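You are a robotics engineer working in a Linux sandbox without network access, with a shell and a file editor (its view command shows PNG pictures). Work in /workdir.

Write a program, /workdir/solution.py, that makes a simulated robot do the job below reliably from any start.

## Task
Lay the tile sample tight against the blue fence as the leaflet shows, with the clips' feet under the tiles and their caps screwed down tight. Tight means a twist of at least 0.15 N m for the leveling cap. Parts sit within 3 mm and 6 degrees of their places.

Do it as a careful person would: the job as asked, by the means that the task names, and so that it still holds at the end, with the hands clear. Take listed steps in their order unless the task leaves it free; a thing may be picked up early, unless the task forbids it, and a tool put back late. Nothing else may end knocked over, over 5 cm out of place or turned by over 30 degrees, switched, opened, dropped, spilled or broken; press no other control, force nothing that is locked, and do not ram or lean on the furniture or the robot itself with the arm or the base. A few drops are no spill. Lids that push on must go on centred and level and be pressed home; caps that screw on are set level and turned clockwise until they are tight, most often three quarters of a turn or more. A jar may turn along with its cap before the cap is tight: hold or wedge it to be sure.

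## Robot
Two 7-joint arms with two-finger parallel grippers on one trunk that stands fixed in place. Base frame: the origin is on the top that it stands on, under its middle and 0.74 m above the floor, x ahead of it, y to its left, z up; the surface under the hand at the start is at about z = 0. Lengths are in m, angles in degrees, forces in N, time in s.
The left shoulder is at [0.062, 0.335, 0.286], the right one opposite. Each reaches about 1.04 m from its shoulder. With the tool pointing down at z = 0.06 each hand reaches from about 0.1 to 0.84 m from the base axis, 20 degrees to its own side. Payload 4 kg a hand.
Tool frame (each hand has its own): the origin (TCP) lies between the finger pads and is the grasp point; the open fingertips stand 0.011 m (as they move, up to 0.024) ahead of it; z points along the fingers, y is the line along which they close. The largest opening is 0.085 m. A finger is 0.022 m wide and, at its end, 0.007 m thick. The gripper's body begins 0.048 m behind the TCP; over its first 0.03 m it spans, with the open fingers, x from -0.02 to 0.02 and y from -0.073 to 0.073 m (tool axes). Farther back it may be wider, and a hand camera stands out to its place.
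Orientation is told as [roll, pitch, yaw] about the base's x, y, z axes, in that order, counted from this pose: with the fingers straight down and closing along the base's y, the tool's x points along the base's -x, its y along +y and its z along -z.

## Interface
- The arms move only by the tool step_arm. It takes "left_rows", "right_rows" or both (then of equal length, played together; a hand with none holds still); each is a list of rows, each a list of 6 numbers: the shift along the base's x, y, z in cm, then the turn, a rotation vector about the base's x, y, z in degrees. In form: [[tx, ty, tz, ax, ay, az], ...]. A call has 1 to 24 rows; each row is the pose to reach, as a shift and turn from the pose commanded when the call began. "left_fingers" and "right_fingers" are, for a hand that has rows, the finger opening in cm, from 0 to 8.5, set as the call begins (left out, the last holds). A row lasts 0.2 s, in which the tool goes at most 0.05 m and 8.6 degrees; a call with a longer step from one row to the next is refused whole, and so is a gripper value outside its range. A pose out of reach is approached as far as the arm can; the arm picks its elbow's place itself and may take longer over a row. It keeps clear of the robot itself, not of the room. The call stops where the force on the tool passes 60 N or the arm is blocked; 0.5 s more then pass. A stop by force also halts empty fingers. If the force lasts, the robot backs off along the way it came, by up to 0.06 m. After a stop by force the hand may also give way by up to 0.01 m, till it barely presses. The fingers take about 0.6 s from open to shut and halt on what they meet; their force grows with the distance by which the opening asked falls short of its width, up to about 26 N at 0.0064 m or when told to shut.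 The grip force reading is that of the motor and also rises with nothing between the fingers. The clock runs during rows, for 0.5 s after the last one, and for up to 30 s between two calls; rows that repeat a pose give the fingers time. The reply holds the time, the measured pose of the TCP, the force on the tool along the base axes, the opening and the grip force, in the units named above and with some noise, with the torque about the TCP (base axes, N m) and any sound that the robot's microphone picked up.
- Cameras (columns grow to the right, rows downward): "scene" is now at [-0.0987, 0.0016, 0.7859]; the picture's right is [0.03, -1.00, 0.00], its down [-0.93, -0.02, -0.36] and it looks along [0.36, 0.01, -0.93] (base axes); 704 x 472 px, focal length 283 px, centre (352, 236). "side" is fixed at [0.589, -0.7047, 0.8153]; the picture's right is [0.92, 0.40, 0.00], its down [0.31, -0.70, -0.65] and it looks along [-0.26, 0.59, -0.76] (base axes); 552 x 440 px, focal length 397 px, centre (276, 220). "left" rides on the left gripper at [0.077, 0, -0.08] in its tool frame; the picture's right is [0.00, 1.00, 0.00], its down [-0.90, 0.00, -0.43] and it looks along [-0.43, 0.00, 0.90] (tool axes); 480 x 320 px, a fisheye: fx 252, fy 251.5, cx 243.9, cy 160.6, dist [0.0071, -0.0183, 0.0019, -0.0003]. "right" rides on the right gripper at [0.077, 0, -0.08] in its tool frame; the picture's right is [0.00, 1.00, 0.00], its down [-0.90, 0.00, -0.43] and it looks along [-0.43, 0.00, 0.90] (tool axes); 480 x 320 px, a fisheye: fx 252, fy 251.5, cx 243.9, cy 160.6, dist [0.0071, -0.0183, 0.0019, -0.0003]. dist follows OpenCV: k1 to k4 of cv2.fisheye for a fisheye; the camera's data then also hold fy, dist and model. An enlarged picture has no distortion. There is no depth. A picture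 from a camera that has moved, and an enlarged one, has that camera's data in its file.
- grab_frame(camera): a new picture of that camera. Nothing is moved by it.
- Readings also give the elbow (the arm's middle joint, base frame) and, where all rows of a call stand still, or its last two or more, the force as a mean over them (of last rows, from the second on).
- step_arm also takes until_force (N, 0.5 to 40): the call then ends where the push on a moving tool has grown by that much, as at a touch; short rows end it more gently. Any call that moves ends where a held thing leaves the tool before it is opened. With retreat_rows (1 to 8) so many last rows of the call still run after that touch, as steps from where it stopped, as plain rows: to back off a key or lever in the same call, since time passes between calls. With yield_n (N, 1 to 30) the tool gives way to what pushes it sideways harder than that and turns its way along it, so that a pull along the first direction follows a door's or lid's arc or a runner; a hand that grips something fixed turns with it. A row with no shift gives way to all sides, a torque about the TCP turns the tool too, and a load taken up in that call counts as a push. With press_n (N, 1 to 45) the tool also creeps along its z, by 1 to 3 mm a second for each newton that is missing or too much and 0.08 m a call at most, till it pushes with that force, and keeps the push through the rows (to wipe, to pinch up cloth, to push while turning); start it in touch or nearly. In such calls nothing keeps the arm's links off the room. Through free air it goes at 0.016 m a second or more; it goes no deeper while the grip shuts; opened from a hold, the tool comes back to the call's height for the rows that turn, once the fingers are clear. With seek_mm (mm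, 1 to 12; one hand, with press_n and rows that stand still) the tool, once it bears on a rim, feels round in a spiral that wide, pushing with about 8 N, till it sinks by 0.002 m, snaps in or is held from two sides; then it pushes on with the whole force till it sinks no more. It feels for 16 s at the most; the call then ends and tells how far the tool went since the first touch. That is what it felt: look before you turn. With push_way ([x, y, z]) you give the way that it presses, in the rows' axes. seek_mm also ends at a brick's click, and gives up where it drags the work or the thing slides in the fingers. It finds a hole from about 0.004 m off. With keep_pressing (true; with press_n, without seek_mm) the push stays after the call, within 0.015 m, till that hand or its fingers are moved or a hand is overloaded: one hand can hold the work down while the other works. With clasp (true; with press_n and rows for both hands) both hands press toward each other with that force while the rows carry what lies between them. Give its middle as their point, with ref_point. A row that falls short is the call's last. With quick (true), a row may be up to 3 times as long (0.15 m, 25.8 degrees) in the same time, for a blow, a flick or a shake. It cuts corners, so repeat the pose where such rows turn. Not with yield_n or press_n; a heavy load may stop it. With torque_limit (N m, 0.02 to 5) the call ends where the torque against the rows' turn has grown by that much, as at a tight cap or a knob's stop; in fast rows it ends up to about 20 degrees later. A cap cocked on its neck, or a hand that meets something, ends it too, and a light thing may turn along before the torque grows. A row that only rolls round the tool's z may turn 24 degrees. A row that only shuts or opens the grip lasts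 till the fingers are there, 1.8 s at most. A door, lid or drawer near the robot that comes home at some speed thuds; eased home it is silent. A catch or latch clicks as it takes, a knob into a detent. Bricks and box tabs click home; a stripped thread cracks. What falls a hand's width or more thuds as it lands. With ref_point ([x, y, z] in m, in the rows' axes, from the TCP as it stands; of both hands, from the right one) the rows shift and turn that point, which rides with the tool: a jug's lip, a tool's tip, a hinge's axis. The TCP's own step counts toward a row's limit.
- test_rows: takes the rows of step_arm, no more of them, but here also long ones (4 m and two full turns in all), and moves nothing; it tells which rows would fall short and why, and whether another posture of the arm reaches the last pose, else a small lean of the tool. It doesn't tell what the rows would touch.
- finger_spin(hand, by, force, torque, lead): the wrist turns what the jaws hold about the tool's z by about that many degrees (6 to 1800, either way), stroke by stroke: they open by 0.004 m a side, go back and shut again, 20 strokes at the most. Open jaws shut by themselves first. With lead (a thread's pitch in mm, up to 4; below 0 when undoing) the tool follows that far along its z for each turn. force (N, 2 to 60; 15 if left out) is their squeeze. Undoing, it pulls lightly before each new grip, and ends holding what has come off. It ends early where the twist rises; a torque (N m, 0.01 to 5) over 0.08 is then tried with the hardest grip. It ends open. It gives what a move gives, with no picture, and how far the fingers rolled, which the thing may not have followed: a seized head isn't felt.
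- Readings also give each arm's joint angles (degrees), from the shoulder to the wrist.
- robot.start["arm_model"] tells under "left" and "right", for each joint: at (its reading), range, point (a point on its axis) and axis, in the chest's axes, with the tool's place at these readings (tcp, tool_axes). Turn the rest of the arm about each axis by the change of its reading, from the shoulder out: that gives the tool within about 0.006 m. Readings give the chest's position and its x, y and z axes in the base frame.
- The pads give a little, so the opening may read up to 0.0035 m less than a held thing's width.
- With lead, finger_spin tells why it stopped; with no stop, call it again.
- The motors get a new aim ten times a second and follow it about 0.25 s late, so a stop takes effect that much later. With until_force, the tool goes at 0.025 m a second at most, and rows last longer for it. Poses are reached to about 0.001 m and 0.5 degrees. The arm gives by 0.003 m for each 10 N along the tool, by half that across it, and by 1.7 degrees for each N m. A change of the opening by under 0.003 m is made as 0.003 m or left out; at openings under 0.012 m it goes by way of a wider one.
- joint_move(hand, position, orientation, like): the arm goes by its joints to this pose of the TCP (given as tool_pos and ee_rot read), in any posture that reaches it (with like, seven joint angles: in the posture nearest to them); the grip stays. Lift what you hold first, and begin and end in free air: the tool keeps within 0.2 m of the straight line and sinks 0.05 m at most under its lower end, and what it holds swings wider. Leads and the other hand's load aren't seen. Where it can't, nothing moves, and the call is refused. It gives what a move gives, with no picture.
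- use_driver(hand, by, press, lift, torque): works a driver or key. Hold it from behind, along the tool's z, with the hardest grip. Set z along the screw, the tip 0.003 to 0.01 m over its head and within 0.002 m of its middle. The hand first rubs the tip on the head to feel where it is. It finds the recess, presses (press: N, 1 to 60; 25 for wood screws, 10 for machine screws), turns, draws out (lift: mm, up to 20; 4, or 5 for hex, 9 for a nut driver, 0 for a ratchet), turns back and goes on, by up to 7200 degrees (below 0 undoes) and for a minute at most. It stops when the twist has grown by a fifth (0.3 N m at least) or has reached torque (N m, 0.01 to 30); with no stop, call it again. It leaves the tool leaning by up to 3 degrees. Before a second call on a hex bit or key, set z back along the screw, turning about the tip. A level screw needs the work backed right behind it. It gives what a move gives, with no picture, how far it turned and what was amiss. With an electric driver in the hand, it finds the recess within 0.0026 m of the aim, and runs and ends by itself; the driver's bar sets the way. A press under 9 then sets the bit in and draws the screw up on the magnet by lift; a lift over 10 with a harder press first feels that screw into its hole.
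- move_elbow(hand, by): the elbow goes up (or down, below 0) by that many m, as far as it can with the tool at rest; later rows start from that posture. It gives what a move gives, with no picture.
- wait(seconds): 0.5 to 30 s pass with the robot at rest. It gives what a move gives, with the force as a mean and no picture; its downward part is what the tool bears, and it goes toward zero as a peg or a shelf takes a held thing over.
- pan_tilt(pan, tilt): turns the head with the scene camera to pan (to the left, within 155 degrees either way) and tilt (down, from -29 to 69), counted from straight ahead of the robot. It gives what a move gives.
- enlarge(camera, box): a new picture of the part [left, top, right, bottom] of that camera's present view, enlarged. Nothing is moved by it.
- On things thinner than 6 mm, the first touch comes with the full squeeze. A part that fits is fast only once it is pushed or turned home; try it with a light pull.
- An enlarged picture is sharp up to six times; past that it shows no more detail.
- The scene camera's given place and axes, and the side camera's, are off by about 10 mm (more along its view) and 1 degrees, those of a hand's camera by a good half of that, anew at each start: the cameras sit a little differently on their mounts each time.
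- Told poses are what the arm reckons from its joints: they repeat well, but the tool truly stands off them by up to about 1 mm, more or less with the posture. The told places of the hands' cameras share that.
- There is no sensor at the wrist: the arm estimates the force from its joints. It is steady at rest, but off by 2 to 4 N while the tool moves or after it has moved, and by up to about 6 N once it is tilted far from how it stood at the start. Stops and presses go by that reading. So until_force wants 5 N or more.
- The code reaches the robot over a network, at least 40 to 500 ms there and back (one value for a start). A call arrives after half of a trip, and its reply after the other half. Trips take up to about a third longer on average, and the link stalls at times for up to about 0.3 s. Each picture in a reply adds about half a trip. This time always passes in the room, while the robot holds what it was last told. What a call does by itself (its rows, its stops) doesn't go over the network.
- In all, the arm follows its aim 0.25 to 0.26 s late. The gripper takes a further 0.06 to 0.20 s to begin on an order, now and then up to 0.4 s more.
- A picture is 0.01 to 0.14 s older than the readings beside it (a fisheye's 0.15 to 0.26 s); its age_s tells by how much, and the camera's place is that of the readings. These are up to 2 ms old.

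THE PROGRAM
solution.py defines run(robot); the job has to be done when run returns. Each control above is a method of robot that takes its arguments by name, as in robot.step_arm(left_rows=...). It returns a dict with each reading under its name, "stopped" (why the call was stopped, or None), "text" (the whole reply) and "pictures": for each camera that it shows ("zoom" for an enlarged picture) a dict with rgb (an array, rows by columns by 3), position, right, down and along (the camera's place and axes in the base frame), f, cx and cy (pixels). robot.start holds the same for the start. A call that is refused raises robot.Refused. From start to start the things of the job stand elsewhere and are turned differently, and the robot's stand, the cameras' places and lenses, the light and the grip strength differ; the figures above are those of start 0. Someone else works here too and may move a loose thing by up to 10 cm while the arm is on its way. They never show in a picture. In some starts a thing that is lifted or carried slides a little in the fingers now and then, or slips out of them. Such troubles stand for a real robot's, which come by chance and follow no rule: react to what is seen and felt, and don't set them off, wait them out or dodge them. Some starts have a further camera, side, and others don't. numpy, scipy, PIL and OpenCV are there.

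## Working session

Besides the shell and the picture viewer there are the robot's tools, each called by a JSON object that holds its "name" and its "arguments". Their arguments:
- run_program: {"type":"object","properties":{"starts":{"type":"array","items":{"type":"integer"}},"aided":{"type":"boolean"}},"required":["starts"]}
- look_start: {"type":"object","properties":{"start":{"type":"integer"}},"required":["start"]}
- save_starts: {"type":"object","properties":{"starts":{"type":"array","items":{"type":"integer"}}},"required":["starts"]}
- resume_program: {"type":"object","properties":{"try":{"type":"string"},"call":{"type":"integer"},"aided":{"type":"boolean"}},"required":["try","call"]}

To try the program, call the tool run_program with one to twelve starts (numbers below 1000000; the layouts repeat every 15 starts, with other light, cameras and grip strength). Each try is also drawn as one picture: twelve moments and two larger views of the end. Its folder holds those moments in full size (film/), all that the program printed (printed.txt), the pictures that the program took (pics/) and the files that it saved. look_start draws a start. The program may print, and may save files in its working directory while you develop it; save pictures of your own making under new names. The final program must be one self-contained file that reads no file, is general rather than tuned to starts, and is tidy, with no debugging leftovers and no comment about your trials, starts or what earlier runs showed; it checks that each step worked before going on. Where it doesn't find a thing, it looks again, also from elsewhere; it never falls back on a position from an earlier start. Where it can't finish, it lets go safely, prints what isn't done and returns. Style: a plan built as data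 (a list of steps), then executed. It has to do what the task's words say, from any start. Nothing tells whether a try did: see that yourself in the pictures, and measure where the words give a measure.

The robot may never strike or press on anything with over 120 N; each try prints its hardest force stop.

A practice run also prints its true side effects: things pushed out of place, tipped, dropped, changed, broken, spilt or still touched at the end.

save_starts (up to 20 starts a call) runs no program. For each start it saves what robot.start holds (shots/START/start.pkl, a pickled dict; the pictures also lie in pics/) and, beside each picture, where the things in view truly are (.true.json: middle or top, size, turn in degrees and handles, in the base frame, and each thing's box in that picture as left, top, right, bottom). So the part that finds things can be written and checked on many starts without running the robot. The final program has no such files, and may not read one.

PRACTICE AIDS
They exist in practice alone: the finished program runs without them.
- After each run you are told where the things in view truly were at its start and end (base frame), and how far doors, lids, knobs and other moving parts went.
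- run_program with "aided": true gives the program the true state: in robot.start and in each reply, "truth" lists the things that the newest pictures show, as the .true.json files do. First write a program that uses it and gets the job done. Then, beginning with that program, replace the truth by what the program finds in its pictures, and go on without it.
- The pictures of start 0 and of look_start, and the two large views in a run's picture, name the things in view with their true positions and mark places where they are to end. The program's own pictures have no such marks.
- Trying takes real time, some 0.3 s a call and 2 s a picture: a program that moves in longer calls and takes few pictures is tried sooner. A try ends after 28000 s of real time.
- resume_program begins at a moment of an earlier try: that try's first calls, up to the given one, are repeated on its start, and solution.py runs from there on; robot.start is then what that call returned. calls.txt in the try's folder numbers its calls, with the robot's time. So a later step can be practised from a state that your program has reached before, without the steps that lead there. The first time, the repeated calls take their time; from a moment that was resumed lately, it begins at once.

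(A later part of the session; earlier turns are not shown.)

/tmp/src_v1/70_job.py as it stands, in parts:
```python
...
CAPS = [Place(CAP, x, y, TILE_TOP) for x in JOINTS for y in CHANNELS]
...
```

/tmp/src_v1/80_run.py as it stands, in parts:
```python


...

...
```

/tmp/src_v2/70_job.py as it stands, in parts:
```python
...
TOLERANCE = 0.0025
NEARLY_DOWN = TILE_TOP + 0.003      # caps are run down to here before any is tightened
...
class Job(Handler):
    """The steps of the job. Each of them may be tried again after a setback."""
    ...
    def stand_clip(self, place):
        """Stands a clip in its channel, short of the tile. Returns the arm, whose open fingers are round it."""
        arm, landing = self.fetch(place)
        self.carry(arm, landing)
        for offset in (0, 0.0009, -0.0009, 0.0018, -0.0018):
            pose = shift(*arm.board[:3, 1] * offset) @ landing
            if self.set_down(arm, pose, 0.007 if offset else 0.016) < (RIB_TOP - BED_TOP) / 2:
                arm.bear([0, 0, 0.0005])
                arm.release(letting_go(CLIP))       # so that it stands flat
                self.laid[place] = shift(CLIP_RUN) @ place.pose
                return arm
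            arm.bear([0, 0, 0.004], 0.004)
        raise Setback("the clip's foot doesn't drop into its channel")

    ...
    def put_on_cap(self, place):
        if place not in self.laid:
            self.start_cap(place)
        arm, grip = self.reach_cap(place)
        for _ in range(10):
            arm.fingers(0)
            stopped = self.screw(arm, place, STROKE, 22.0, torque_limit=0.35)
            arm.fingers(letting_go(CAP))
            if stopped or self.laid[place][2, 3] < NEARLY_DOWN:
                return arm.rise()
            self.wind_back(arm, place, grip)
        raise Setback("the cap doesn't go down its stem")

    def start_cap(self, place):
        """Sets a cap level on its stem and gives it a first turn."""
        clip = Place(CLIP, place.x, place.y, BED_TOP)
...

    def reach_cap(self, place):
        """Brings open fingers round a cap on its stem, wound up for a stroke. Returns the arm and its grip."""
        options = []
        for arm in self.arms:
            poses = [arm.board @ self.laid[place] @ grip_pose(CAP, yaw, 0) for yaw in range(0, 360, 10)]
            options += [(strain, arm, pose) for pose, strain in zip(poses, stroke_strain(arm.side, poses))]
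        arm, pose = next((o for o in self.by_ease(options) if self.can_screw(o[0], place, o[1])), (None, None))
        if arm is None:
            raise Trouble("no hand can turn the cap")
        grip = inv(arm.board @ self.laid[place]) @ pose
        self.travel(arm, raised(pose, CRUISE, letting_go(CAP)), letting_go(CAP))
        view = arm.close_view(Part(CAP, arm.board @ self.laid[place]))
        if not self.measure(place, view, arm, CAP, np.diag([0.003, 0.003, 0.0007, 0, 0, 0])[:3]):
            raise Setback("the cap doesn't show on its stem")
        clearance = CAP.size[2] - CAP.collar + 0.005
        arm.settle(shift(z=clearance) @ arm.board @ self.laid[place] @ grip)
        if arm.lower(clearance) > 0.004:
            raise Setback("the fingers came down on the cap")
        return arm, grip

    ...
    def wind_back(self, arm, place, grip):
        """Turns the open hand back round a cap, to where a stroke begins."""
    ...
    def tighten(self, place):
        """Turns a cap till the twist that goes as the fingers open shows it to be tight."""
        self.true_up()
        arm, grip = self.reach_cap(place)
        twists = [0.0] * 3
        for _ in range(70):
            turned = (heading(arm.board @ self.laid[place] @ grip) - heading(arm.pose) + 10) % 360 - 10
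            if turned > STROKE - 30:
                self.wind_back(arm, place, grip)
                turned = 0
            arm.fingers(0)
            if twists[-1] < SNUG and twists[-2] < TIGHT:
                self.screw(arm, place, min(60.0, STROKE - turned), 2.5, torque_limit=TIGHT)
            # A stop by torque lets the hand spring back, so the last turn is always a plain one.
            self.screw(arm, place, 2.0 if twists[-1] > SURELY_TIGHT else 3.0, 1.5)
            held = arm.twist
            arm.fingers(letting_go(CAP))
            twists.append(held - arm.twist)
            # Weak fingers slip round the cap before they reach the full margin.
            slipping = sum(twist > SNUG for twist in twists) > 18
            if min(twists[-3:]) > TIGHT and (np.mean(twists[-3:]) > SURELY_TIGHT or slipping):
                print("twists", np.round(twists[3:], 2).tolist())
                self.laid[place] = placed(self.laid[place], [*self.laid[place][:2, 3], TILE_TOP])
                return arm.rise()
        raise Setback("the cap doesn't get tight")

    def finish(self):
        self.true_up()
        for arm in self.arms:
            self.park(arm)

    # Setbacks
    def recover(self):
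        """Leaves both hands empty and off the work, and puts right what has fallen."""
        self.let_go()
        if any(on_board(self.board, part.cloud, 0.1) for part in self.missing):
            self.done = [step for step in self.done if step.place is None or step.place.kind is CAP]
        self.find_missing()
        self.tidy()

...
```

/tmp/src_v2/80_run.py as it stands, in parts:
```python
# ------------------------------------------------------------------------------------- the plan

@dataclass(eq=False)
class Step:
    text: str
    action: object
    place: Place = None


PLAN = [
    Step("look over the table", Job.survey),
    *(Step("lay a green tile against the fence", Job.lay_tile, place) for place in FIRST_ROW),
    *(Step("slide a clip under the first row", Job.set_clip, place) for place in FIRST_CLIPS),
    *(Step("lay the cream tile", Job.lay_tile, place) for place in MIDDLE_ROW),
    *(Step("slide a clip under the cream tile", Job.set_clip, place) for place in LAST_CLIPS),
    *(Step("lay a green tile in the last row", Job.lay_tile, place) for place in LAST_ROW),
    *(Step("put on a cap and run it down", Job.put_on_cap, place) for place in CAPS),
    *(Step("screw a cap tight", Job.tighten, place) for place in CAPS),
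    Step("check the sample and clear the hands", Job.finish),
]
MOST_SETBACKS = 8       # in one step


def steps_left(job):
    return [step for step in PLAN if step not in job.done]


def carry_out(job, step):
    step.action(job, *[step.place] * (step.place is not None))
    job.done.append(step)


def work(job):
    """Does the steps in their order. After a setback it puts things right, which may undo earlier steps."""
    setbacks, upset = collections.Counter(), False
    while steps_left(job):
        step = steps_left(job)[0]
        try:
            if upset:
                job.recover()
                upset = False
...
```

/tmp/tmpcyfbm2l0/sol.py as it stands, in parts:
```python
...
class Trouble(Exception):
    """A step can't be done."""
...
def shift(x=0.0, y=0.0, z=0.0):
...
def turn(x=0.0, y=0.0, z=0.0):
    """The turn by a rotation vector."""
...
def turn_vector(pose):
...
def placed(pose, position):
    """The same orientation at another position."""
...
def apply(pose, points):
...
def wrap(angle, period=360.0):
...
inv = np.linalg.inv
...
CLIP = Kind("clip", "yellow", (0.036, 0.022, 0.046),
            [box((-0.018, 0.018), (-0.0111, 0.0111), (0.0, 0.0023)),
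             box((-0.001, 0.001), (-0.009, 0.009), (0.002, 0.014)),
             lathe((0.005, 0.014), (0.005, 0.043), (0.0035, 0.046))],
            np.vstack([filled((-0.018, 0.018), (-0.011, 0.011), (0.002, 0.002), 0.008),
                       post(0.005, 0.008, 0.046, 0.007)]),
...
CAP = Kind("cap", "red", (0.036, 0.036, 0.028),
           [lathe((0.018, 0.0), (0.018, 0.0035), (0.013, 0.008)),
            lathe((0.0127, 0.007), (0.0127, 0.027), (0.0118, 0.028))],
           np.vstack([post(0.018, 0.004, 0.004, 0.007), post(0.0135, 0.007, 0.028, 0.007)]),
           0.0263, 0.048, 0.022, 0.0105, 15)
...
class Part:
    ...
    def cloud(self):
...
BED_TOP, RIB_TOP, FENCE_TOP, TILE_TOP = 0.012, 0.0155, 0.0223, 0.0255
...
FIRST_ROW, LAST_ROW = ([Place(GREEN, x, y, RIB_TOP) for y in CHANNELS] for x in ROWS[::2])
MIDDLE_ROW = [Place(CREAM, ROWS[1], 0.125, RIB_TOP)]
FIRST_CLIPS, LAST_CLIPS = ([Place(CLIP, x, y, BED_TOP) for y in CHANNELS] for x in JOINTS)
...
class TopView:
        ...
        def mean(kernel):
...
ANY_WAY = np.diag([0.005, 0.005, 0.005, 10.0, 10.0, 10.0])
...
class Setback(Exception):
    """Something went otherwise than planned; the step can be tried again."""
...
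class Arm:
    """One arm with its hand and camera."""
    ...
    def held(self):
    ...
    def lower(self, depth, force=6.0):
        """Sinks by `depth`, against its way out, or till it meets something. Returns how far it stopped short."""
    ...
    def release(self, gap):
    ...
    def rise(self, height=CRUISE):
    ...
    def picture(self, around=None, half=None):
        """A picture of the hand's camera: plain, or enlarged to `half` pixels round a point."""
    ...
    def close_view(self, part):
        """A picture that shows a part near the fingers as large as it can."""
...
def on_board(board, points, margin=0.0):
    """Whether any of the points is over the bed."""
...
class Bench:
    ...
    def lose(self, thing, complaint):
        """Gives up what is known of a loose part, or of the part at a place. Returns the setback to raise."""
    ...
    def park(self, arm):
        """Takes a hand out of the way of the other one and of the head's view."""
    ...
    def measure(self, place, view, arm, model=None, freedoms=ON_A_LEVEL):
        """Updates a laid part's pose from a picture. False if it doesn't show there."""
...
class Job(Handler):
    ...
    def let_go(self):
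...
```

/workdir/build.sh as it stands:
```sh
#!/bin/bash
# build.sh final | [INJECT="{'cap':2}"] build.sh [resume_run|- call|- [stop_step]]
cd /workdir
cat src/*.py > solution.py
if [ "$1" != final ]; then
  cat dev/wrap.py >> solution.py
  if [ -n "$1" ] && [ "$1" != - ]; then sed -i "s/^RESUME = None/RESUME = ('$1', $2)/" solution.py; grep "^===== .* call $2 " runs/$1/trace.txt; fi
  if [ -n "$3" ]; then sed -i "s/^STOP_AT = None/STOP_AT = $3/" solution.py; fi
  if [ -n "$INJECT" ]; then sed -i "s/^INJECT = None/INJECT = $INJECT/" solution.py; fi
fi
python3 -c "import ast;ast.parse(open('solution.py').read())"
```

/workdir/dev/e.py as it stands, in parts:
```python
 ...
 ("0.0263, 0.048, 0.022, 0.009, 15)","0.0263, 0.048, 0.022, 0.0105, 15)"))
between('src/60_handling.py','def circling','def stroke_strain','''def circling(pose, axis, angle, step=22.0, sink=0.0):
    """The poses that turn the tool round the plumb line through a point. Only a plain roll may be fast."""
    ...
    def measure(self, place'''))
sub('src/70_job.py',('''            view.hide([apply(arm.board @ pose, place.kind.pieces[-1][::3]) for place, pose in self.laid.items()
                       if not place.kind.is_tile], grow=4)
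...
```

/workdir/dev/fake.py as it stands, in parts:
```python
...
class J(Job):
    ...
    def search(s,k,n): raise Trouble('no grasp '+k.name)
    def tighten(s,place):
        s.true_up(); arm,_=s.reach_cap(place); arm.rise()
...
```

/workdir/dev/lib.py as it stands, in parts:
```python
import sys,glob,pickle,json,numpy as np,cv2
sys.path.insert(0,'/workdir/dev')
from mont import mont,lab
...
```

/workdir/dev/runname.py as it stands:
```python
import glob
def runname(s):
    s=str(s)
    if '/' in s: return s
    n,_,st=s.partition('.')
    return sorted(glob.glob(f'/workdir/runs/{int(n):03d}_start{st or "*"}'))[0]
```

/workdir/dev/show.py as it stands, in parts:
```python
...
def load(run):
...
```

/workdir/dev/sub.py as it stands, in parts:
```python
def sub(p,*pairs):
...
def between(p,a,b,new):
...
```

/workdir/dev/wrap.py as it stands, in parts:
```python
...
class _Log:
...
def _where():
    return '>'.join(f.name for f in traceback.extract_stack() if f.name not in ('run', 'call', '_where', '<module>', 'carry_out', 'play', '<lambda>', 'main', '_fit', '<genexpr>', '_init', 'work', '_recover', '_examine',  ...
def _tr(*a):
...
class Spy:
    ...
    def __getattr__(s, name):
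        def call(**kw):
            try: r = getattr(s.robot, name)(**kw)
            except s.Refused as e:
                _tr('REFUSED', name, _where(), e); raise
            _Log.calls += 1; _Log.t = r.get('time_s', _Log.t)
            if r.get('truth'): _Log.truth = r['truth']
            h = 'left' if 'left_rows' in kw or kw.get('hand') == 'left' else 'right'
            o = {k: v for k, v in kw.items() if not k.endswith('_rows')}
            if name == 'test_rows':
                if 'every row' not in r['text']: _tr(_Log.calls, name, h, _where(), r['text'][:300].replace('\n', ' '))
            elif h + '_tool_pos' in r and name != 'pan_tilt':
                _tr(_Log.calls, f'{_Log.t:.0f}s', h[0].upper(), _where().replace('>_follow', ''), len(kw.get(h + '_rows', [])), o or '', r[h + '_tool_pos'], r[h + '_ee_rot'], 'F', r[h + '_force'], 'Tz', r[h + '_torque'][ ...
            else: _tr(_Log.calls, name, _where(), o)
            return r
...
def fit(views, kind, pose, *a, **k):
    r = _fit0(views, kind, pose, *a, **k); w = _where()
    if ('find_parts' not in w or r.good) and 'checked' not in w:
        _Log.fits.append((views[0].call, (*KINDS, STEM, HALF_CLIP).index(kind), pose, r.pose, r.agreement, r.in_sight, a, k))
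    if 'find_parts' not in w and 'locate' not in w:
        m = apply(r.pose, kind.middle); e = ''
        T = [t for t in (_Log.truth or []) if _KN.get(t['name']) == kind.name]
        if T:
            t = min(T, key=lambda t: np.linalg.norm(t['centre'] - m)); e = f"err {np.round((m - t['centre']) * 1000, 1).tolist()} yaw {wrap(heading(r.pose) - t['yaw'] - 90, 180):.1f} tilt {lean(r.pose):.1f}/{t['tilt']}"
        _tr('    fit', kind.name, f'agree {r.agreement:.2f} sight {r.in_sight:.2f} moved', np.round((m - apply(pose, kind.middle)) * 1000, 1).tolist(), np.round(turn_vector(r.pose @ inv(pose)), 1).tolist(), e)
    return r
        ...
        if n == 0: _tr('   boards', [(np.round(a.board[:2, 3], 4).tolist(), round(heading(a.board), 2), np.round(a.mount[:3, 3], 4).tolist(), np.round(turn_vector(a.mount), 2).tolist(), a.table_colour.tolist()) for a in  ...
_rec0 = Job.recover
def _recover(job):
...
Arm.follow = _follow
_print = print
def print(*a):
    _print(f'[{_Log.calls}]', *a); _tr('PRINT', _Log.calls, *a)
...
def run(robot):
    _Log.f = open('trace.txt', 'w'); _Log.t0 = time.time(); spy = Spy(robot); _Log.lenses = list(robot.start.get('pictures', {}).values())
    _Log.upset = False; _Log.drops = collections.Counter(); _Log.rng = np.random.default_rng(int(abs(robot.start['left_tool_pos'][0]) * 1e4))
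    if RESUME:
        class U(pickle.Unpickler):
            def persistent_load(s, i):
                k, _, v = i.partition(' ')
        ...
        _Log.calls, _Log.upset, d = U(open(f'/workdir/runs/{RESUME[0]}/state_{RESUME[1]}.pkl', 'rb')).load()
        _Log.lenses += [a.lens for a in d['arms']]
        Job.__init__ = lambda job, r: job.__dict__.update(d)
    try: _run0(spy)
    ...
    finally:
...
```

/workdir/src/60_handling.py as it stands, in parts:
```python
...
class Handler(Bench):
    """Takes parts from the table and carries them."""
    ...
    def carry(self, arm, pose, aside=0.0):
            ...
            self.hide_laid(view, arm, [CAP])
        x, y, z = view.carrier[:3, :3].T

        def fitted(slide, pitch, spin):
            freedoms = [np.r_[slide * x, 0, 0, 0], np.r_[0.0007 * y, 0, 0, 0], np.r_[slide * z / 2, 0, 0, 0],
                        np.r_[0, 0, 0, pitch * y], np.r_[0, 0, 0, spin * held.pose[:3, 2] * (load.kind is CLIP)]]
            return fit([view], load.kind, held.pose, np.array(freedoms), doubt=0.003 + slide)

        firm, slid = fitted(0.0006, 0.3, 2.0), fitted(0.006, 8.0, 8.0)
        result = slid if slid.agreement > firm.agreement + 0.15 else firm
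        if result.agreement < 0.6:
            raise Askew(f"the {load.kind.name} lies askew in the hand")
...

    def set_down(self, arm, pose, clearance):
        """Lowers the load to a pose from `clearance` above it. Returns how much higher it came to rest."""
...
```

```bash
cd /workdir && python3 - <<'EOF'
import sys; sys.path.insert(0,'/workdir/dev')
from sub import *
between('src/60_handling.py','''        x, y, z = view.carrier[:3, :3].T
''','''        result = slid if''','''        x, y, z = view.carrier[:3, :3].T
        spins = load.kind is CLIP       # it turns easily about its stem

        def fitted(slide, pitch):
            freedoms = [np.r_[slide * x, 0, 0, 0], np.r_[0.0007 * y, 0, 0, 0], np.r_[slide * z / 2, 0, 0, 0],
                        np.r_[0, 0, 0, pitch * y], np.r_[0, 0, 0, 16.0 * spins * held.pose[:3, 2]]]
            return fit([view], load.kind, held.pose, np.array(freedoms), doubt=0.003 + max(slide, 0.003 * spins))

        firm, slid = fitted(0.0006, 0.3), fitted(0.006, 8.0)
''')
sub('src/70_job.py',
('''        for offset in (0, 0.0009, -0.0009, 0.0018, -0.0018):
            pose = shift(*arm.board[:3, 1] * offset) @ landing
            if self.set_down(arm, pose, 0.007 if offset else 0.016) < (RIB_TOP - BED_TOP) / 2:
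''','''        for offset, yaw in ((0, 0), (0.0009, 0), (-0.0009, 0), (0.0018, 0), (-0.0018, 0), (0, 3), (0, -3)):
            pose = shift(*arm.board[:3, 1] * offset) @ landing @ turn(z=yaw)
            if self.set_down(arm, pose, 0.007 if offset or yaw else 0.016) < (RIB_TOP - BED_TOP) / 2:
'''))
sub('dev/wrap.py',("if 'find_parts' not in w and 'locate' not in w:","if 'find_parts' not in w and 'locate' not in w and 'find_lying' not in w:"),
("and 'checked' not in w:","and 'checked' not in w and 'find_lying' not in w:"),
("h = 'left' if 'left_rows' in kw or kw.get('hand') == 'left' else 'right'","h = 'left' if 'left_rows' in kw or kw.get('hand') == 'left' else 'right'"))
EOF
grep "=====" runs/030_start7/trace.txt | sed -n 9,16p
cat > dev/exp5.py <<'EOF'

_TILTS = [(0, 8), (0, 15), (6, 0), (0, -12)]
_carry1 = Handler.carry
def _carry(job, arm, pose, aside=0.0):
    v = _carry1(job, arm, pose, aside)
    if arm.load.kind is CAP and aside:
        a, b = _TILTS[sum(p.kind is CAP for p in job.laid)]
        tip = arm.load.grip @ turn(a, b, 0) @ inv(arm.load.grip)
        arm.load.grip = turn(*turn_vector(tip)) @ arm.load.grip
        _tr('TILT', a, b)
    return v
Handler.carry = _carry
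_screw1 = Job.screw
def _screw(job, arm, place, *a, **k):
    r = _screw1(job, arm, place, *a, **k); arm.picture()
    m = apply(arm.board, place.pose[:3, 3]); t = min((t for t in _Log.truth if t['name'] == 'leveling cap'), key=lambda t: np.linalg.norm(t['centre'] - m), default=None)
    _tr('CAP', round(job.laid[place][2, 3] + .014, 4), t and (t['centre'], t['tilt'], t['yaw']))
    return r
Job.screw = _screw
EOF
```

```text
===== step 8 lay a green tile in the last row call 252 t 411 real 340
===== step 9 lay a green tile in the last row call 288 t 478 real 406
===== step 10 put on a cap and run it down call 323 t 541 real 466
===== step 11 put on a cap and run it down call 351 t 592 real 521
===== step 12 put on a cap and run it down call 387 t 668 real 608
===== step 13 put on a cap and run it down call 431 t 769 real 706
===== step 14 screw a cap tight call 482 t 866 real 811
===== step 15 screw a cap tight call 650 t 1201 real 2065
```

```bash
cd /workdir && ./build.sh 030_start7 323 14 && cat dev/exp5.py >> solution.py && sed -i 's/^        Job.__init__ = lambda job, r: job.__dict__.update(d)/        Job.__init__ = lambda job, r: job.__dict__.update(d); [a.__dict__.setdefault("time", 0) for a in d["arms"]]/' solution.py dev/wrap.py
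```

```text
===== step 10 put on a cap and run it down call 323 t 541 real 466
```

{"name": "resume_program", "arguments": {"try": "030_start7", "call": 323, "aided": true}}

```text
start 7: the program ran to its end; ended at 1454 s after 635 calls; force stops 0; side effects: none; picture: runs/034_start7/film.png
truly, at the start (base frame, m): short green floor tile middle [0.191, 0.423, 0.005], turned -151.0 degrees; short green floor tile middle [0.174, 0.581, 0.005], turned -151.0 degrees; short green floor tile middle [0.343, 0.401, 0.005], turned -89.0 degrees; short green floor tile middle [0.295, 0.572, 0.005], turned -101.0 degrees; long cream floor tile middle [0.501, 0.53, 0.005], turned 109.0 degrees; leveling clip middle [0.141, -0.085, 0.023], turned 15.0 degrees; leveling clip middle [0.13, -0.187, 0.023], turned 95.0 degrees; leveling clip middle [0.31, -0.273, 0.023], turned 146.0 degrees; leveling clip middle [0.246, -0.156, 0.023], turned 94.0 degrees; leveling cap middle [0.192, -0.088, 0.014], turned -90.0 degrees; leveling cap middle [0.373, -0.112, 0.014], turned -2.0 degrees; leveling cap middle [0.326, -0.198, 0.014], turned -54.0 degrees; leveling cap middle [0.239, -0.397, 0.014], turned -96.0 degrees; tile leaflet middle [0.569, 0.131, 0.133], turned -75.0 degrees
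truly, at the end (base frame, m): short green floor tile middle [0.252, 0.088, 0.02], turned 90.0 degrees; short green floor tile middle [0.256, 0.213, 0.02], turned 90.0 degrees; short green floor tile middle [0.362, 0.088, 0.02], turned 90.0 degrees; short green floor tile middle [0.363, 0.213, 0.02], turned -90.0 degrees; long cream floor tile middle [0.309, 0.15, 0.02], turned -90.0 degrees; leveling clip middle [0.336, 0.212, 0.035], turned 89.0 degrees; leveling clip middle [0.283, 0.212, 0.035], turned 90.0 degrees; leveling clip middle [0.278, 0.087, 0.035], turned -90.0 degrees; leveling clip middle [0.335, 0.088, 0.035], turned 90.0 degrees; leveling cap middle [0.336, 0.212, 0.043], turned -56.0 degrees; leveling cap middle [0.446, -0.033, 0.014], turned 177.0 degrees; leveling cap middle [0.326, -0.198, 0.014], turned -54.0 degrees; leveling cap middle [0.239, -0.397, 0.014], turned -96.0 degrees
[410] Setback in "put on a cap and run it down": the cap doesn't go over the stem.
[469] Setback in "put on a cap and run it down": the cap doesn't go over the stem.
[532] Setback in "put on a cap and run it down": the cap doesn't go over the stem.
[594] Setback in "put on a cap and run it down": the cap doesn't go over the stem.
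[659] Setback in "put on a cap and run it down": the cap doesn't go over the stem.
[719] Setback in "put on a cap and run it down": the cap doesn't go over the stem.
[800] Setback in "put on a cap and run it down": the cap doesn't go over the stem.
[865] Setback in "put on a cap and run it down": the cap doesn't go over the stem.
[933] Setback in "put on a cap and run it down": the cap doesn't go over the stem.
[933] Giving up: it went wrong too often.
[933] Not done: put on a cap and run it down; put on a cap and run it down; put on a cap and run it down; screw a cap tight; screw a cap tight; screw a cap tight; screw a cap tight; check the sample and clear the hands.
calls 958 sim 1453.9 real 1123
```

```bash
cd /workdir && python3 dev/tr.py 34.7 325 412 | grep -v "fingers 1" | cut -c1-200; grep "^CAP\|TILT" runs/034_start7/trace.txt | head -14
```

```text
325 544s L travel>follow 6 {fingers: 4.8} [190.3,-88.2,104.9] [0.0,0.0,166.8] F [0.4,1.0,1.0] Tz 0.1 g 0.0485
TAKE 326 left (ca,[0.191,-0.088,0.014]) lean 0 slant 0 width 0.0263 opening 0.048 direct True
327 547s L take>follow 5 {fingers: 4.8} [191.3,-87.0,54.7] [0.0,-0.1,163.3] F [-0.1,0.4,0.7] Tz -0.12 g 0.0485
    fit cap agree 0.93 sight 1.00 moved [0.0,0.4,0.0] [0.0,0.0,1.9] err [-0.6,0.6,0.0] yaw 0.4 tilt 0.0/0
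329 549s L lower>bear 6 {until_force: 6.0} [191.5,-87.5,34.4] [0.1,0.0,163.3] F [0.1,-0.2,0.9] Tz 0.13 g 0.0485
331 552s L glide>follow 5  [191.9,-87.7,106.7] [0.1,0.0,163.3] F [-0.9,-0.5,-0.6] Tz 0.16 g 0.0255
333 557s L travel>follow 17  [336.5,182.7,106.2] [0.0,0.0,-90.1] F [0.4,-0.2,0.9] Tz 0.2 g 0.0255
    fit cap agree 0.90 sight 0.50 moved [0.5,-0.0,-0.1] [-0.0,0.0,-0.0] err [1.0,-0.5,-0.3] yaw -2.0 tilt 0.1/0
    fit cap agree 0.89 sight 0.49 moved [0.5,0.0,-0.4] [-2.1,0.0,0.0] err [0.9,-0.4,-0.6] yaw -2.0 tilt 2.1/0
TILT 0 8
    fit clip agree 1.00 sight 1.00 moved [1.7,0.1,0.0] [0.0,0.0,-0.0] err [0.1,-0.4,0.0] yaw -0.4 tilt 0.0/0
335 559s L glide>follow 3  [336.4,207.3,106.3] [-0.1,8.1,-90.1] F [0.2,-0.5,0.3] Tz 0.18 g 0.0255
336 560s L glide>follow 2  [336.4,207.5,96.1] [-0.1,8.0,-90.1] F [-0.2,0.9,0.3] Tz 0.13 g 0.0255
337 563s L lower>bear 7 {until_force: 6.0} [336.7,206.9,73.5] [-0.1,8.1,-90.1] F [0.5,2.1,0.9] Tz 0.12 g 0.0255 STOP7 the force on the tool changed 
338 564s L lower>bear 1  [336.8,207.0,74.0] [-0.1,8.0,-90.1] F [0.7,1.3,-0.2] Tz 0.14 g 0.0255
339 565s L lower>bear 2 {until_force: 6.0} [336.7,206.8,70.4] [-0.1,8.1,-90.1] F [-0.1,0.5,1.7] Tz 0.0 g 0.0255 STOP2 the force on the tool changed 
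340 570s L _screw>screw 24  [337.8,216.8,70.0] [0.0,8.1,79.6] F [-1.8,0.7,4.6] Tz -0.01 g 0.0255
341 572s L _screw>screw 5  [340.1,214.5,69.7] [0.2,7.7,39.8] F [-3.0,1.1,6.8] Tz -0.02 g 0.0255
CAP 0.0483 ([0.338,0.213,0.05],6,147.0)
344 576s L glide>follow 3  [340.9,214.1,94.2] [0.0,7.7,39.8] F [-0.2,-0.5,-0.6] Tz 0.04 g 0.0381
345 579s L route>mend_posture 0 {hand: left,by: 0.2} [340.8,214.2,93.4] [0.0,7.8,39.7] F [0.7,-0.1,0.8] Tz 0.11 g 0.0381
347 585s L travel>follow 24 {fingers: 3.73} [338.3,212.8,95.5] [1.4,-2.4,-174.4] F [1.0,-1.0,1.0] Tz 0.06 g 0.0381
348 589s L travel>follow 14 {fingers: 3.73} [337.2,211.8,95.0] [-0.1,0.0,-84.6] F [0.3,0.1,-0.2] Tz 0.07 g 0.0381
    fit cap agree 0.97 sight 1.00 moved [-0.1,-0.6,0.1] [0.0,0.0,-0.0] err [0.1,-1.0,-0.6] yaw 49.0 tilt 0.0/0
350 590s L glide>follow 2  [337.4,211.1,91.2] [-0.2,0.0,-84.7] F [-1.0,0.0,0.4] Tz 0.06 g 0.0381
351 592s L lower>bear 6 {until_force: 6.0} [337.1,211.9,68.9] [-0.2,0.0,-84.7] F [-0.9,-0.4,0.3] Tz 0.09 g 0.0381
353 597s L _screw>screw 11 {torque_limit: 0.35} [337.2,212.2,67.0] [0.1,0.0,44.7] F [-1.0,2.2,2.8] Tz -0.03 g 0.0266
CAP 0.0468 ([0.337,0.211,0.047],1,-85.0)
356 603s L wind_back>follow 13  [337.1,210.8,67.0] [-0.2,0.0,-84.8] F [-0.6,0.6,0.9] Tz -0.01 g 0.0381
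358 609s L _screw>screw 11 {torque_limit: 0.35} [337.4,212.4,65.5] [0.0,0.1,44.8] F [-0.3,2.9,0.2] Tz 0.08 g 0.0255
CAP 0.0452 ([0.337,0.212,0.046],0,45.0)
361 615s L wind_back>follow 13  [337.2,211.0,65.3] [0.1,0.1,-84.6] F [0.0,-0.4,-0.4] Tz 0.05 g 0.0381
363 621s L _screw>screw 11 {torque_limit: 0.35} [336.9,211.8,63.8] [0.1,0.0,44.8] F [-1.6,3.1,2.2] Tz 0.04 g 0.0266
CAP 0.0436 ([0.337,0.211,0.044],1,175.0)
366 626s L wind_back>follow 13  [336.9,210.8,64.0] [0.1,-0.1,-84.8] F [0.2,-0.2,0.2] Tz -0.03 g 0.0381
368 633s L _screw>screw 11 {torque_limit: 0.35} [336.8,211.8,61.9] [0.2,0.0,44.8] F [-1.8,2.4,3.8] Tz 0.22 g 0.0263
CAP 0.042 ([0.337,0.211,0.042],1,-56.0)
371 636s L glide>follow 3  [337.5,210.8,94.8] [-0.1,0.2,45.0] F [-0.1,-0.4,0.2] Tz -0.07 g 0.0377
===== step 11 put on a cap and run it down call 371 t 636 real 128
373 640s L travel>follow 10 {fingers: 4.8} [372.8,-111.3,105.3] [0.0,0.2,45.0] F [0.5,0.1,0.5] Tz 0.21 g 0.0485
TAKE 374 left (ca,[0.373,-0.112,0.014]) lean 0 slant 0 width 0.0263 opening 0.048 direct True
375 643s L take>follow 7 {fingers: 4.8} [372.8,-111.6,54.4] [0.3,-0.2,60.4] F [-0.7,-0.3,0.7] Tz 0.01 g 0.0485
    fit cap agree 0.90 sight 1.00 moved [-0.2,0.6,0.0] [0.0,0.0,-1.9] err [-0.5,0.6,0.0] yaw -89.5 tilt 0.0/0
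377 645s L lower>bear 6 {until_force: 6.0} [373.0,-111.5,34.9] [0.3,-0.2,60.4] F [0.3,0.5,0.1] Tz 0.12 g 0.0485
379 648s L glide>follow 5  [373.1,-111.3,106.8] [0.2,-0.1,60.4] F [-0.1,0.5,-0.2] Tz 0.05 g 0.0266
380 650s L route>mend_posture 0 {hand: left,by: 0.2} [372.8,-111.3,106.9] [0.2,-0.1,60.4] F [0.4,0.0,0.7] Tz 0.08 g 0.0266
382 656s L travel>follow 24  [382.8,-11.3,107.6] [0.1,0.1,-132.7] F [-0.8,-0.4,0.3] Tz -0.05 g 0.0266
383 658s L travel>follow 5  [328.3,58.6,106.4] [0.3,-0.1,-105.0] F [0.3,-0.2,0.5] Tz -0.19 g 0.0266
    fit cap agree 1.00 sight 0.52 moved [0.4,-0.5,-0.0] [-0.0,0.0,-0.0] err [-0.3,-0.6,0.5] yaw -87.1 tilt 0.1/0
    fit cap agree 0.98 sight 0.51 moved [0.5,-0.4,0.0] [-1.4,0.4,-0.0] err [-0.2,-0.5,0.5] yaw -87.1 tilt 1.3/0
TILT 0 15
    fit clip agree 1.00 sight 1.00 moved [0.3,0.0,0.0] [0.0,0.0,-0.0] err [-0.1,-0.6,0.0] yaw 0.0 tilt 0.0/0
385 660s L glide>follow 4  [335.0,78.3,106.5] [-0.1,14.9,-105.0] F [0.1,-0.2,-0.2] Tz 0.11 g 0.0266
386 661s L glide>follow 2  [334.1,79.2,95.2] [-0.1,14.9,-105.0] F [0.8,-0.2,0.2] Tz 0.09 g 0.0266
387 663s L lower>bear 7 {until_force: 6.0} [334.7,78.4,83.5] [-0.1,14.7,-105.0] F [0.4,-0.2,1.6] Tz 0.22 g 0.0266 STOP5 the force on the tool changed 
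388 664s L lower>bear 1  [334.5,78.5,83.9] [-0.1,14.8,-105.0] F [0.7,0.2,-1.0] Tz 0.2 g 0.0263
389 666s L lower>bear 5 {until_force: 6.0} [334.8,78.1,83.4] [-0.1,14.8,-105.0] F [0.4,0.4,0.9] Tz 0.18 g 0.0263 STOP3 the force on the tool changed 
390 667s L glide>follow 3  [334.0,78.7,106.3] [-0.1,14.9,-105.0] F [0.3,-1.0,0.4] Tz 0.17 g 0.0263
392 669s L travel>follow 2  [326.5,51.4,106.0] [-0.2,15.0,-104.9] F [0.0,0.2,-0.4] Tz 0.07 g 0.0263
    fit cap agree 0.65 sight 0.59 moved [-0.1,-0.9,-0.1] [-0.0,0.0,0.0] err [0.9,2.2,0.1] yaw -85.9 tilt 0.2/15
    fit cap agree 0.98 sight 0.53 moved [-0.4,-2.3,1.9] [7.5,-2.0,-0.0] err [0.6,0.7,2.2] yaw -86.1 tilt 7.8/15
TILT 0 15
    fit clip agree 0.96 sight 1.00 moved [-0.7,0.1,0.0] [0.0,0.0,-0.0] err [0.2,0.5,0.0] yaw 0.0 tilt 0.0/0
394 670s L glide>follow 2  [332.3,75.0,102.5] [0.4,22.5,-104.7] F [0.4,0.2,0.0] Tz 0.1 g 0.0263
395 671s L glide>follow 2  [332.3,76.1,91.7] [-0.2,22.3,-104.9] F [0.5,-0.1,-0.7] Tz 0.19 g 0.0263
396 673s L lower>bear 7 {until_force: 6.0} [332.8,75.7,84.8] [-0.2,22.2,-104.9] F [-0.1,-1.1,0.2] Tz 0.12 g 0.0263 STOP4 the force on the tool changed 
397 674s L lower>bear 1  [332.8,75.7,84.8] [-0.2,22.3,-104.9] F [0.0,-0.9,0.0] Tz 0.12 g 0.0263
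398 675s L lower>bear 6 {until_force: 6.0} [333.0,75.6,84.6] [-0.2,22.2,-104.9] F [-0.5,-1.2,0.4] Tz 0.12 g 0.0263 STOP3 the force on the tool changed 
399 676s L glide>follow 2  [332.6,76.0,102.0] [-0.1,22.2,-104.9] F [1.1,0.0,-0.5] Tz 0.17 g 0.0263
400 678s L route>mend_posture 0 {hand: left,by: 0.2} [332.7,76.2,102.1] [-0.1,22.2,-104.9] F [0.7,-0.2,0.8] Tz 0.19 g 0.0263
402 680s L travel>follow 2  [325.1,48.6,101.7] [-0.2,22.3,-104.9] F [0.4,-1.4,-0.1] Tz 0.18 g 0.0263
    fit cap agree 0.69 sight 0.61 moved [-0.1,-0.5,-0.1] [-0.0,0.0,0.0] err [1.6,4.1,3.2] yaw -84.9 tilt 0.2/22
    fit cap agree 0.98 sight 0.53 moved [-0.7,-2.9,1.6] [11.5,-3.0,-0.0] err [1.0,1.6,5.0] yaw -85.4 tilt 12.0/22
TILT 0 15
    fit clip agree 0.87 sight 1.00 moved [0.1,0.1,0.0] [0.0,0.0,-0.0] err [0.3,-0.4,0.0] yaw 1.0 tilt 0.0/0
404 682s L glide>follow 2  [332.6,73.8,100.1] [0.0,25.4,-104.8] F [-1.1,-0.9,-1.1] Tz 0.25 g 0.0263
405 683s L glide>follow 2  [331.4,73.9,89.8] [0.0,25.4,-104.8] F [0.4,-0.1,-0.8] Tz 0.3 g 0.0263
406 684s L glide>follow 2  [332.7,74.8,89.9] [0.0,25.4,-104.8] F [0.1,-0.2,-0.8] Tz 0.31 g 0.0263
407 685s L lower>bear 7 {until_force: 6.0} [333.0,74.2,84.4] [0.0,25.3,-104.8] F [0.5,0.1,2.1] Tz 0.34 g 0.0263 STOP4 the force on the tool changed 
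408 686s L lower>bear 1  [332.9,74.2,84.5] [0.0,25.4,-104.8] F [0.6,0.3,1.1] Tz 0.33 g 0.0263
409 688s L lower>bear 6 {until_force: 6.0} [333.0,74.0,84.4] [0.0,25.3,-104.8] F [0.6,-0.6,1.2] Tz 0.32 g 0.0263 STOP2 the force on the tool changed 
410 689s L glide>follow 2  [332.2,74.9,99.2] [0.0,25.4,-104.8] F [0.0,-0.7,-0.7] Tz 0.22 g 0.0263
PRINT 410 Setback in "put on a cap and run it down": the cap doesnt go over the stem.
===== recover call 410 t 689 real 195
412 692s L travel>follow 6  [433.1,-52.6,100.7] [0.1,25.0,-119.9] F [-1.2,-2.1,-0.1] Tz 0.28 g 0.0263
TILT 0 8
CAP 0.0483 ([0.338, 0.213, 0.05], 6, 147.0)
CAP 0.0468 ([0.337, 0.211, 0.047], 1, -85.0)
CAP 0.0452 ([0.337, 0.212, 0.046], 0, 45.0)
CAP 0.0436 ([0.337, 0.211, 0.044], 1, 175.0)
CAP 0.042 ([0.337, 0.211, 0.042], 1, -56.0)
TILT 0 15
TILT 0 15
TILT 0 15
TILT 0 15
TILT 0 15
TILT 0 15
TILT 0 15
TILT 0 15
```

```bash
cd /workdir && cat > dev/capz.py <<'EOF'
from show import *
rows=[]
for r in ['30.1','30.7','30.8','30.9','30.12','29.2','29.3','29.5','29.6','32.13','32.14']:
    V=load(r)
    for c,v in V.items():
        if 'reach_cap' not in v.where or not v.fits: continue
        f=v.fits[0]; pose=f[2]
        T=[t for t in v.truth or [] if t['name']=='leveling cap']
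        m=apply(pose,CAP.middle); t=min(T,key=lambda t:np.linalg.norm(t['centre']-m))
        out=[]
        for dz in (0,-.004,-.008):
            for pri in ((.001,.005),(.002,.005)):
                q=fit([v],CAP,shift(z=dz)@pose,np.diag([pri[0],pri[0],pri[1],0,0,0])[:3],doubt=.008)
                out.append(((apply(q.pose,CAP.middle)-t['centre'])[2]*1000,q.agreement))
        rows.append(np.ravel(out))
rows=np.array(rows); print(len(rows)); print('mean',rows.mean(0).round(2)); print('sd',rows.std(0).round(2)); print('min',rows.min(0).round(2)); print('max',rows.max(0).round(2))
EOF
python3 dev/capz.py
```

```text
64
mean [-0.22  0.94 -0.26  0.94 -0.41  0.93 -0.48  0.93 -0.56  0.92 -0.71  0.91]
sd [0.47 0.05 0.55 0.05 0.44 0.05 0.5  0.05 0.43 0.06 0.47 0.07]
min [-1.1   0.78 -1.33  0.78 -1.32  0.77 -1.51  0.76 -1.45  0.74 -1.68  0.74]
max [0.85 1.   1.11 1.   0.42 0.99 0.8  0.99 0.18 0.98 0.35 0.98]
```

```bash
cd /workdir && cp -r src /tmp/src_v3 && python3 - <<'EOF'
import sys; sys.path.insert(0,'/workdir/dev')
from sub import *
sub('src/70_job.py',
('''            if stopped or self.laid[place][2, 3] < NEARLY_DOWN:
                return arm.rise()
            self.wind_back(arm, place, grip)
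        raise Setback("the cap doesn't go down its stem")
''','''            if stopped or self.laid[place][2, 3] < NEARLY_DOWN:
                break
            self.wind_back(arm, place, grip)
        arm.rise()
        if self.inspect_cap(arm, place) > NEARLY_DOWN + TOLERANCE:
            raise Setback("the cap doesn't go down its stem")
'''),
('''        view = arm.close_view(Part(CAP, arm.board @ self.laid[place]))
        if not self.measure(place, view, arm, CAP, np.diag([0.003, 0.003, 0.0007, 0, 0, 0])[:3]):
            raise Setback("the cap doesn't show on its stem")
        clearance''','''        self.inspect_cap(arm, place)
        clearance'''),
('''    def reach_cap(self, place):''','''    def inspect_cap(self, arm, place):
        """Measures a cap on its stem with the hand that is over it. Returns the height of its underside."""
        view = arm.close_view(Part(CAP, arm.board @ self.laid[place]))
        if not self.measure(place, view, arm, CAP, ANY_WAY[:3] / 2):
            raise self.lose(place, "doesn't show on its stem")
        return self.laid[place][2, 3]

    def reach_cap(self, place):'''),
('''                print("twists", np.round(twists[3:], 2).tolist())
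                self.laid[place] = placed(self.laid[place], [*self.laid[place][:2, 3], TILE_TOP])
                return arm.rise()
        raise Setback("the cap doesn't get tight")
''','''                break
        else:
            raise Setback("the cap doesn't get tight")
        arm.rise()
        if self.inspect_cap(arm, place) > TILE_TOP + TOLERANCE:
            raise Setback("the cap is stuck short of the tiles")
'''),
('''        if any(on_board(self.board, part.cloud, 0.1) for part in self.missing):
            self.done = [step for step in self.done if step.place is None or step.place.kind is CAP]
''','''        if any(on_board(self.board, part.cloud, 0.1) for part in self.missing):
            safe = [None, *(place for place in self.laid if place.kind is CAP)]
            self.done = [step for step in self.done if step.place in safe]
'''))
open('src/80_run.py','w').write('''

# ------------------------------------------------------------------------------------- the plan

@dataclass(eq=False)
class Step:
    text: str
    action: object
    place: Place = None


def each(places, text, action):
    return [Step(text.format(n), action, place) for n, place in enumerate(places, 1)]


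PLAN = [
    Step("look over the table", Job.survey),
    *each(FIRST_ROW, "lay green tile {} of the first row", Job.lay_tile),
    *each(FIRST_CLIPS, "slide clip {} under the first row", Job.set_clip),
    *each(MIDDLE_ROW, "lay the cream tile", Job.lay_tile),
    *each(LAST_CLIPS, "slide clip {} under the cream tile", Job.set_clip),
    *each(LAST_ROW, "lay green tile {} of the last row", Job.lay_tile),
    *each(CAPS, "put on cap {} and run it down", Job.put_on_cap),
    *each(CAPS, "screw cap {} tight", Job.tighten),
    Step("check the sample and clear the hands", Job.finish),
]
MOST_SETBACKS = 8       # in one step


def steps_left(job):
    return [step for step in PLAN if step not in job.done]


def carry_out(job, step):
    step.action(job, *[step.place] * (step.place is not None))
    job.done.append(step)


def work(job):
    """Does the steps in their order. After a setback it puts things right, which may undo earlier steps."""
    setbacks, upset = collections.Counter(), False
    while steps_left(job):
        step = steps_left(job)[0]
        try:
            if upset:
                job.recover()
                upset = False
            else:
                carry_out(job, step)
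        except (Setback, job.robot.Refused) as setback:
            print(f'Setback in "{step.text}": {setback}.')
            setbacks[step] += 1
            upset = True
            if setbacks[step] > MOST_SETBACKS:
                raise Trouble("it went wrong too often") from setback


def give_up(job, reason):
    print(f"Giving up: {reason}.")
    print("Not done: " + "; ".join(step.text for step in steps_left(job)) + ".")
    for action in (job.let_go, *(functools.partial(job.park, arm) for arm in job.arms)):
        with contextlib.suppress(Trouble, Setback, job.robot.Refused):
            action()


def run(robot):
    job = Job(robot)
    try:
        work(job)
    except Trouble as trouble:
        give_up(job, trouble)
    else:
        print("The sample is laid and its caps are tight.")
''')
sub('dev/wrap.py',("_rec0 = Job.recover","""_screw0 = Job.screw
def _screwlog(job, arm, place, angle, step, **k):
    r = _screw0(job, arm, place, angle, step, **k); _Log.held = arm.twist if angle < 4 else None; return r
Job.screw = _screwlog
_fing0 = Arm.fingers
def _fing(arm, gap):
    _fing0(arm, gap)
    if getattr(_Log, 'held', None) is not None: _Log.twists = getattr(_Log, 'twists', []) + [round(_Log.held - arm.twist, 2)]; _Log.held = None
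Arm.fingers = _fing
_insp0 = Job.inspect_cap
def _insp(job, arm, place):
    if getattr(_Log, 'twists', None): print('twists', _Log.twists); _Log.twists = []
    return _insp0(job, arm, place)
Job.inspect_cap = _insp
_rec0 = Job.recover"""),("'_examine', '_take')","'_examine', '_take', '_screwlog', '_fing', '_insp')"))
EOF
sed -n '/def put_aside/,/def meet/p' src/60_handling.py | head -5; ./build.sh && python3 dev/fake.py "[3]"
```

```text
    def put_aside(self, arm):
        """Sets the load down on a free spot of the table, upright if the grip allows it."""
        load, sure = arm.load, True
        for _ in range(3):
            spot = next((spot for rest in rests(load.kind, load.grip, arm.gap)
FAIL put on cap 1 and run it down Setback("the cap doesn't go down its stem")
3 3 Rgr Rgr12 [rpush12,0.024] Rcl Rcl12 Lcr Rcl12 Rcl24 Rgr12 Rgr* Lgr [lpush12,0.044] [lpush12,0.013] Rca | sim 562 calls 298 jm 0 cpu 9
```

```bash
cd /workdir && python3 - <<'EOF'
import sys; sys.path.insert(0,'/workdir/dev')
from sub import *
between('src/80_run.py','def give_up','def run(robot)','''def give_up(job, reason):
    """Says what isn't done, and leaves the hands empty and out of the way."""
    print(f"Giving up: {reason}.")
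    print("Not done: " + "; ".join(step.text for step in steps_left(job)) + ".")
    with contextlib.suppress(Exception):
        job.let_go()
    for arm in job.arms:
        with contextlib.suppress(Exception):
            if arm.load:
                arm.lower(arm.held().cloud[:, 2].min())
                arm.release(min(0.085, arm.gap + 0.01))
            job.park(arm)


''')
sub('src/80_run.py',('''    except Trouble as trouble:
        give_up(job, trouble)''','''    except Exception as reason:
        give_up(job, reason)'''))
sub('dev/wrap.py',("_print = print\n","""_give0 = give_up
def give_up(job, reason):
    print(traceback.format_exc()); _give0(job, reason)
_print = print
"""))
sub('dev/fake.py',("    def tighten(s,place):","    def inspect_cap(s,arm,place): return TILE_TOP\n    def tighten(s,place):"))
EOF
./build.sh && python3 dev/fake.py "[3]"
```

```text
3 0 Rgr Rgr12 [rpush12,0.024] Rcl Rcl12 Lcr Rcl12 Rcl24 Rgr12 Rgr* Lgr [lpush12,0.044] [lpush12,0.013] Rca Rca Rca Rca* Lca | sim 784 calls 417 jm 0 cpu 14
```

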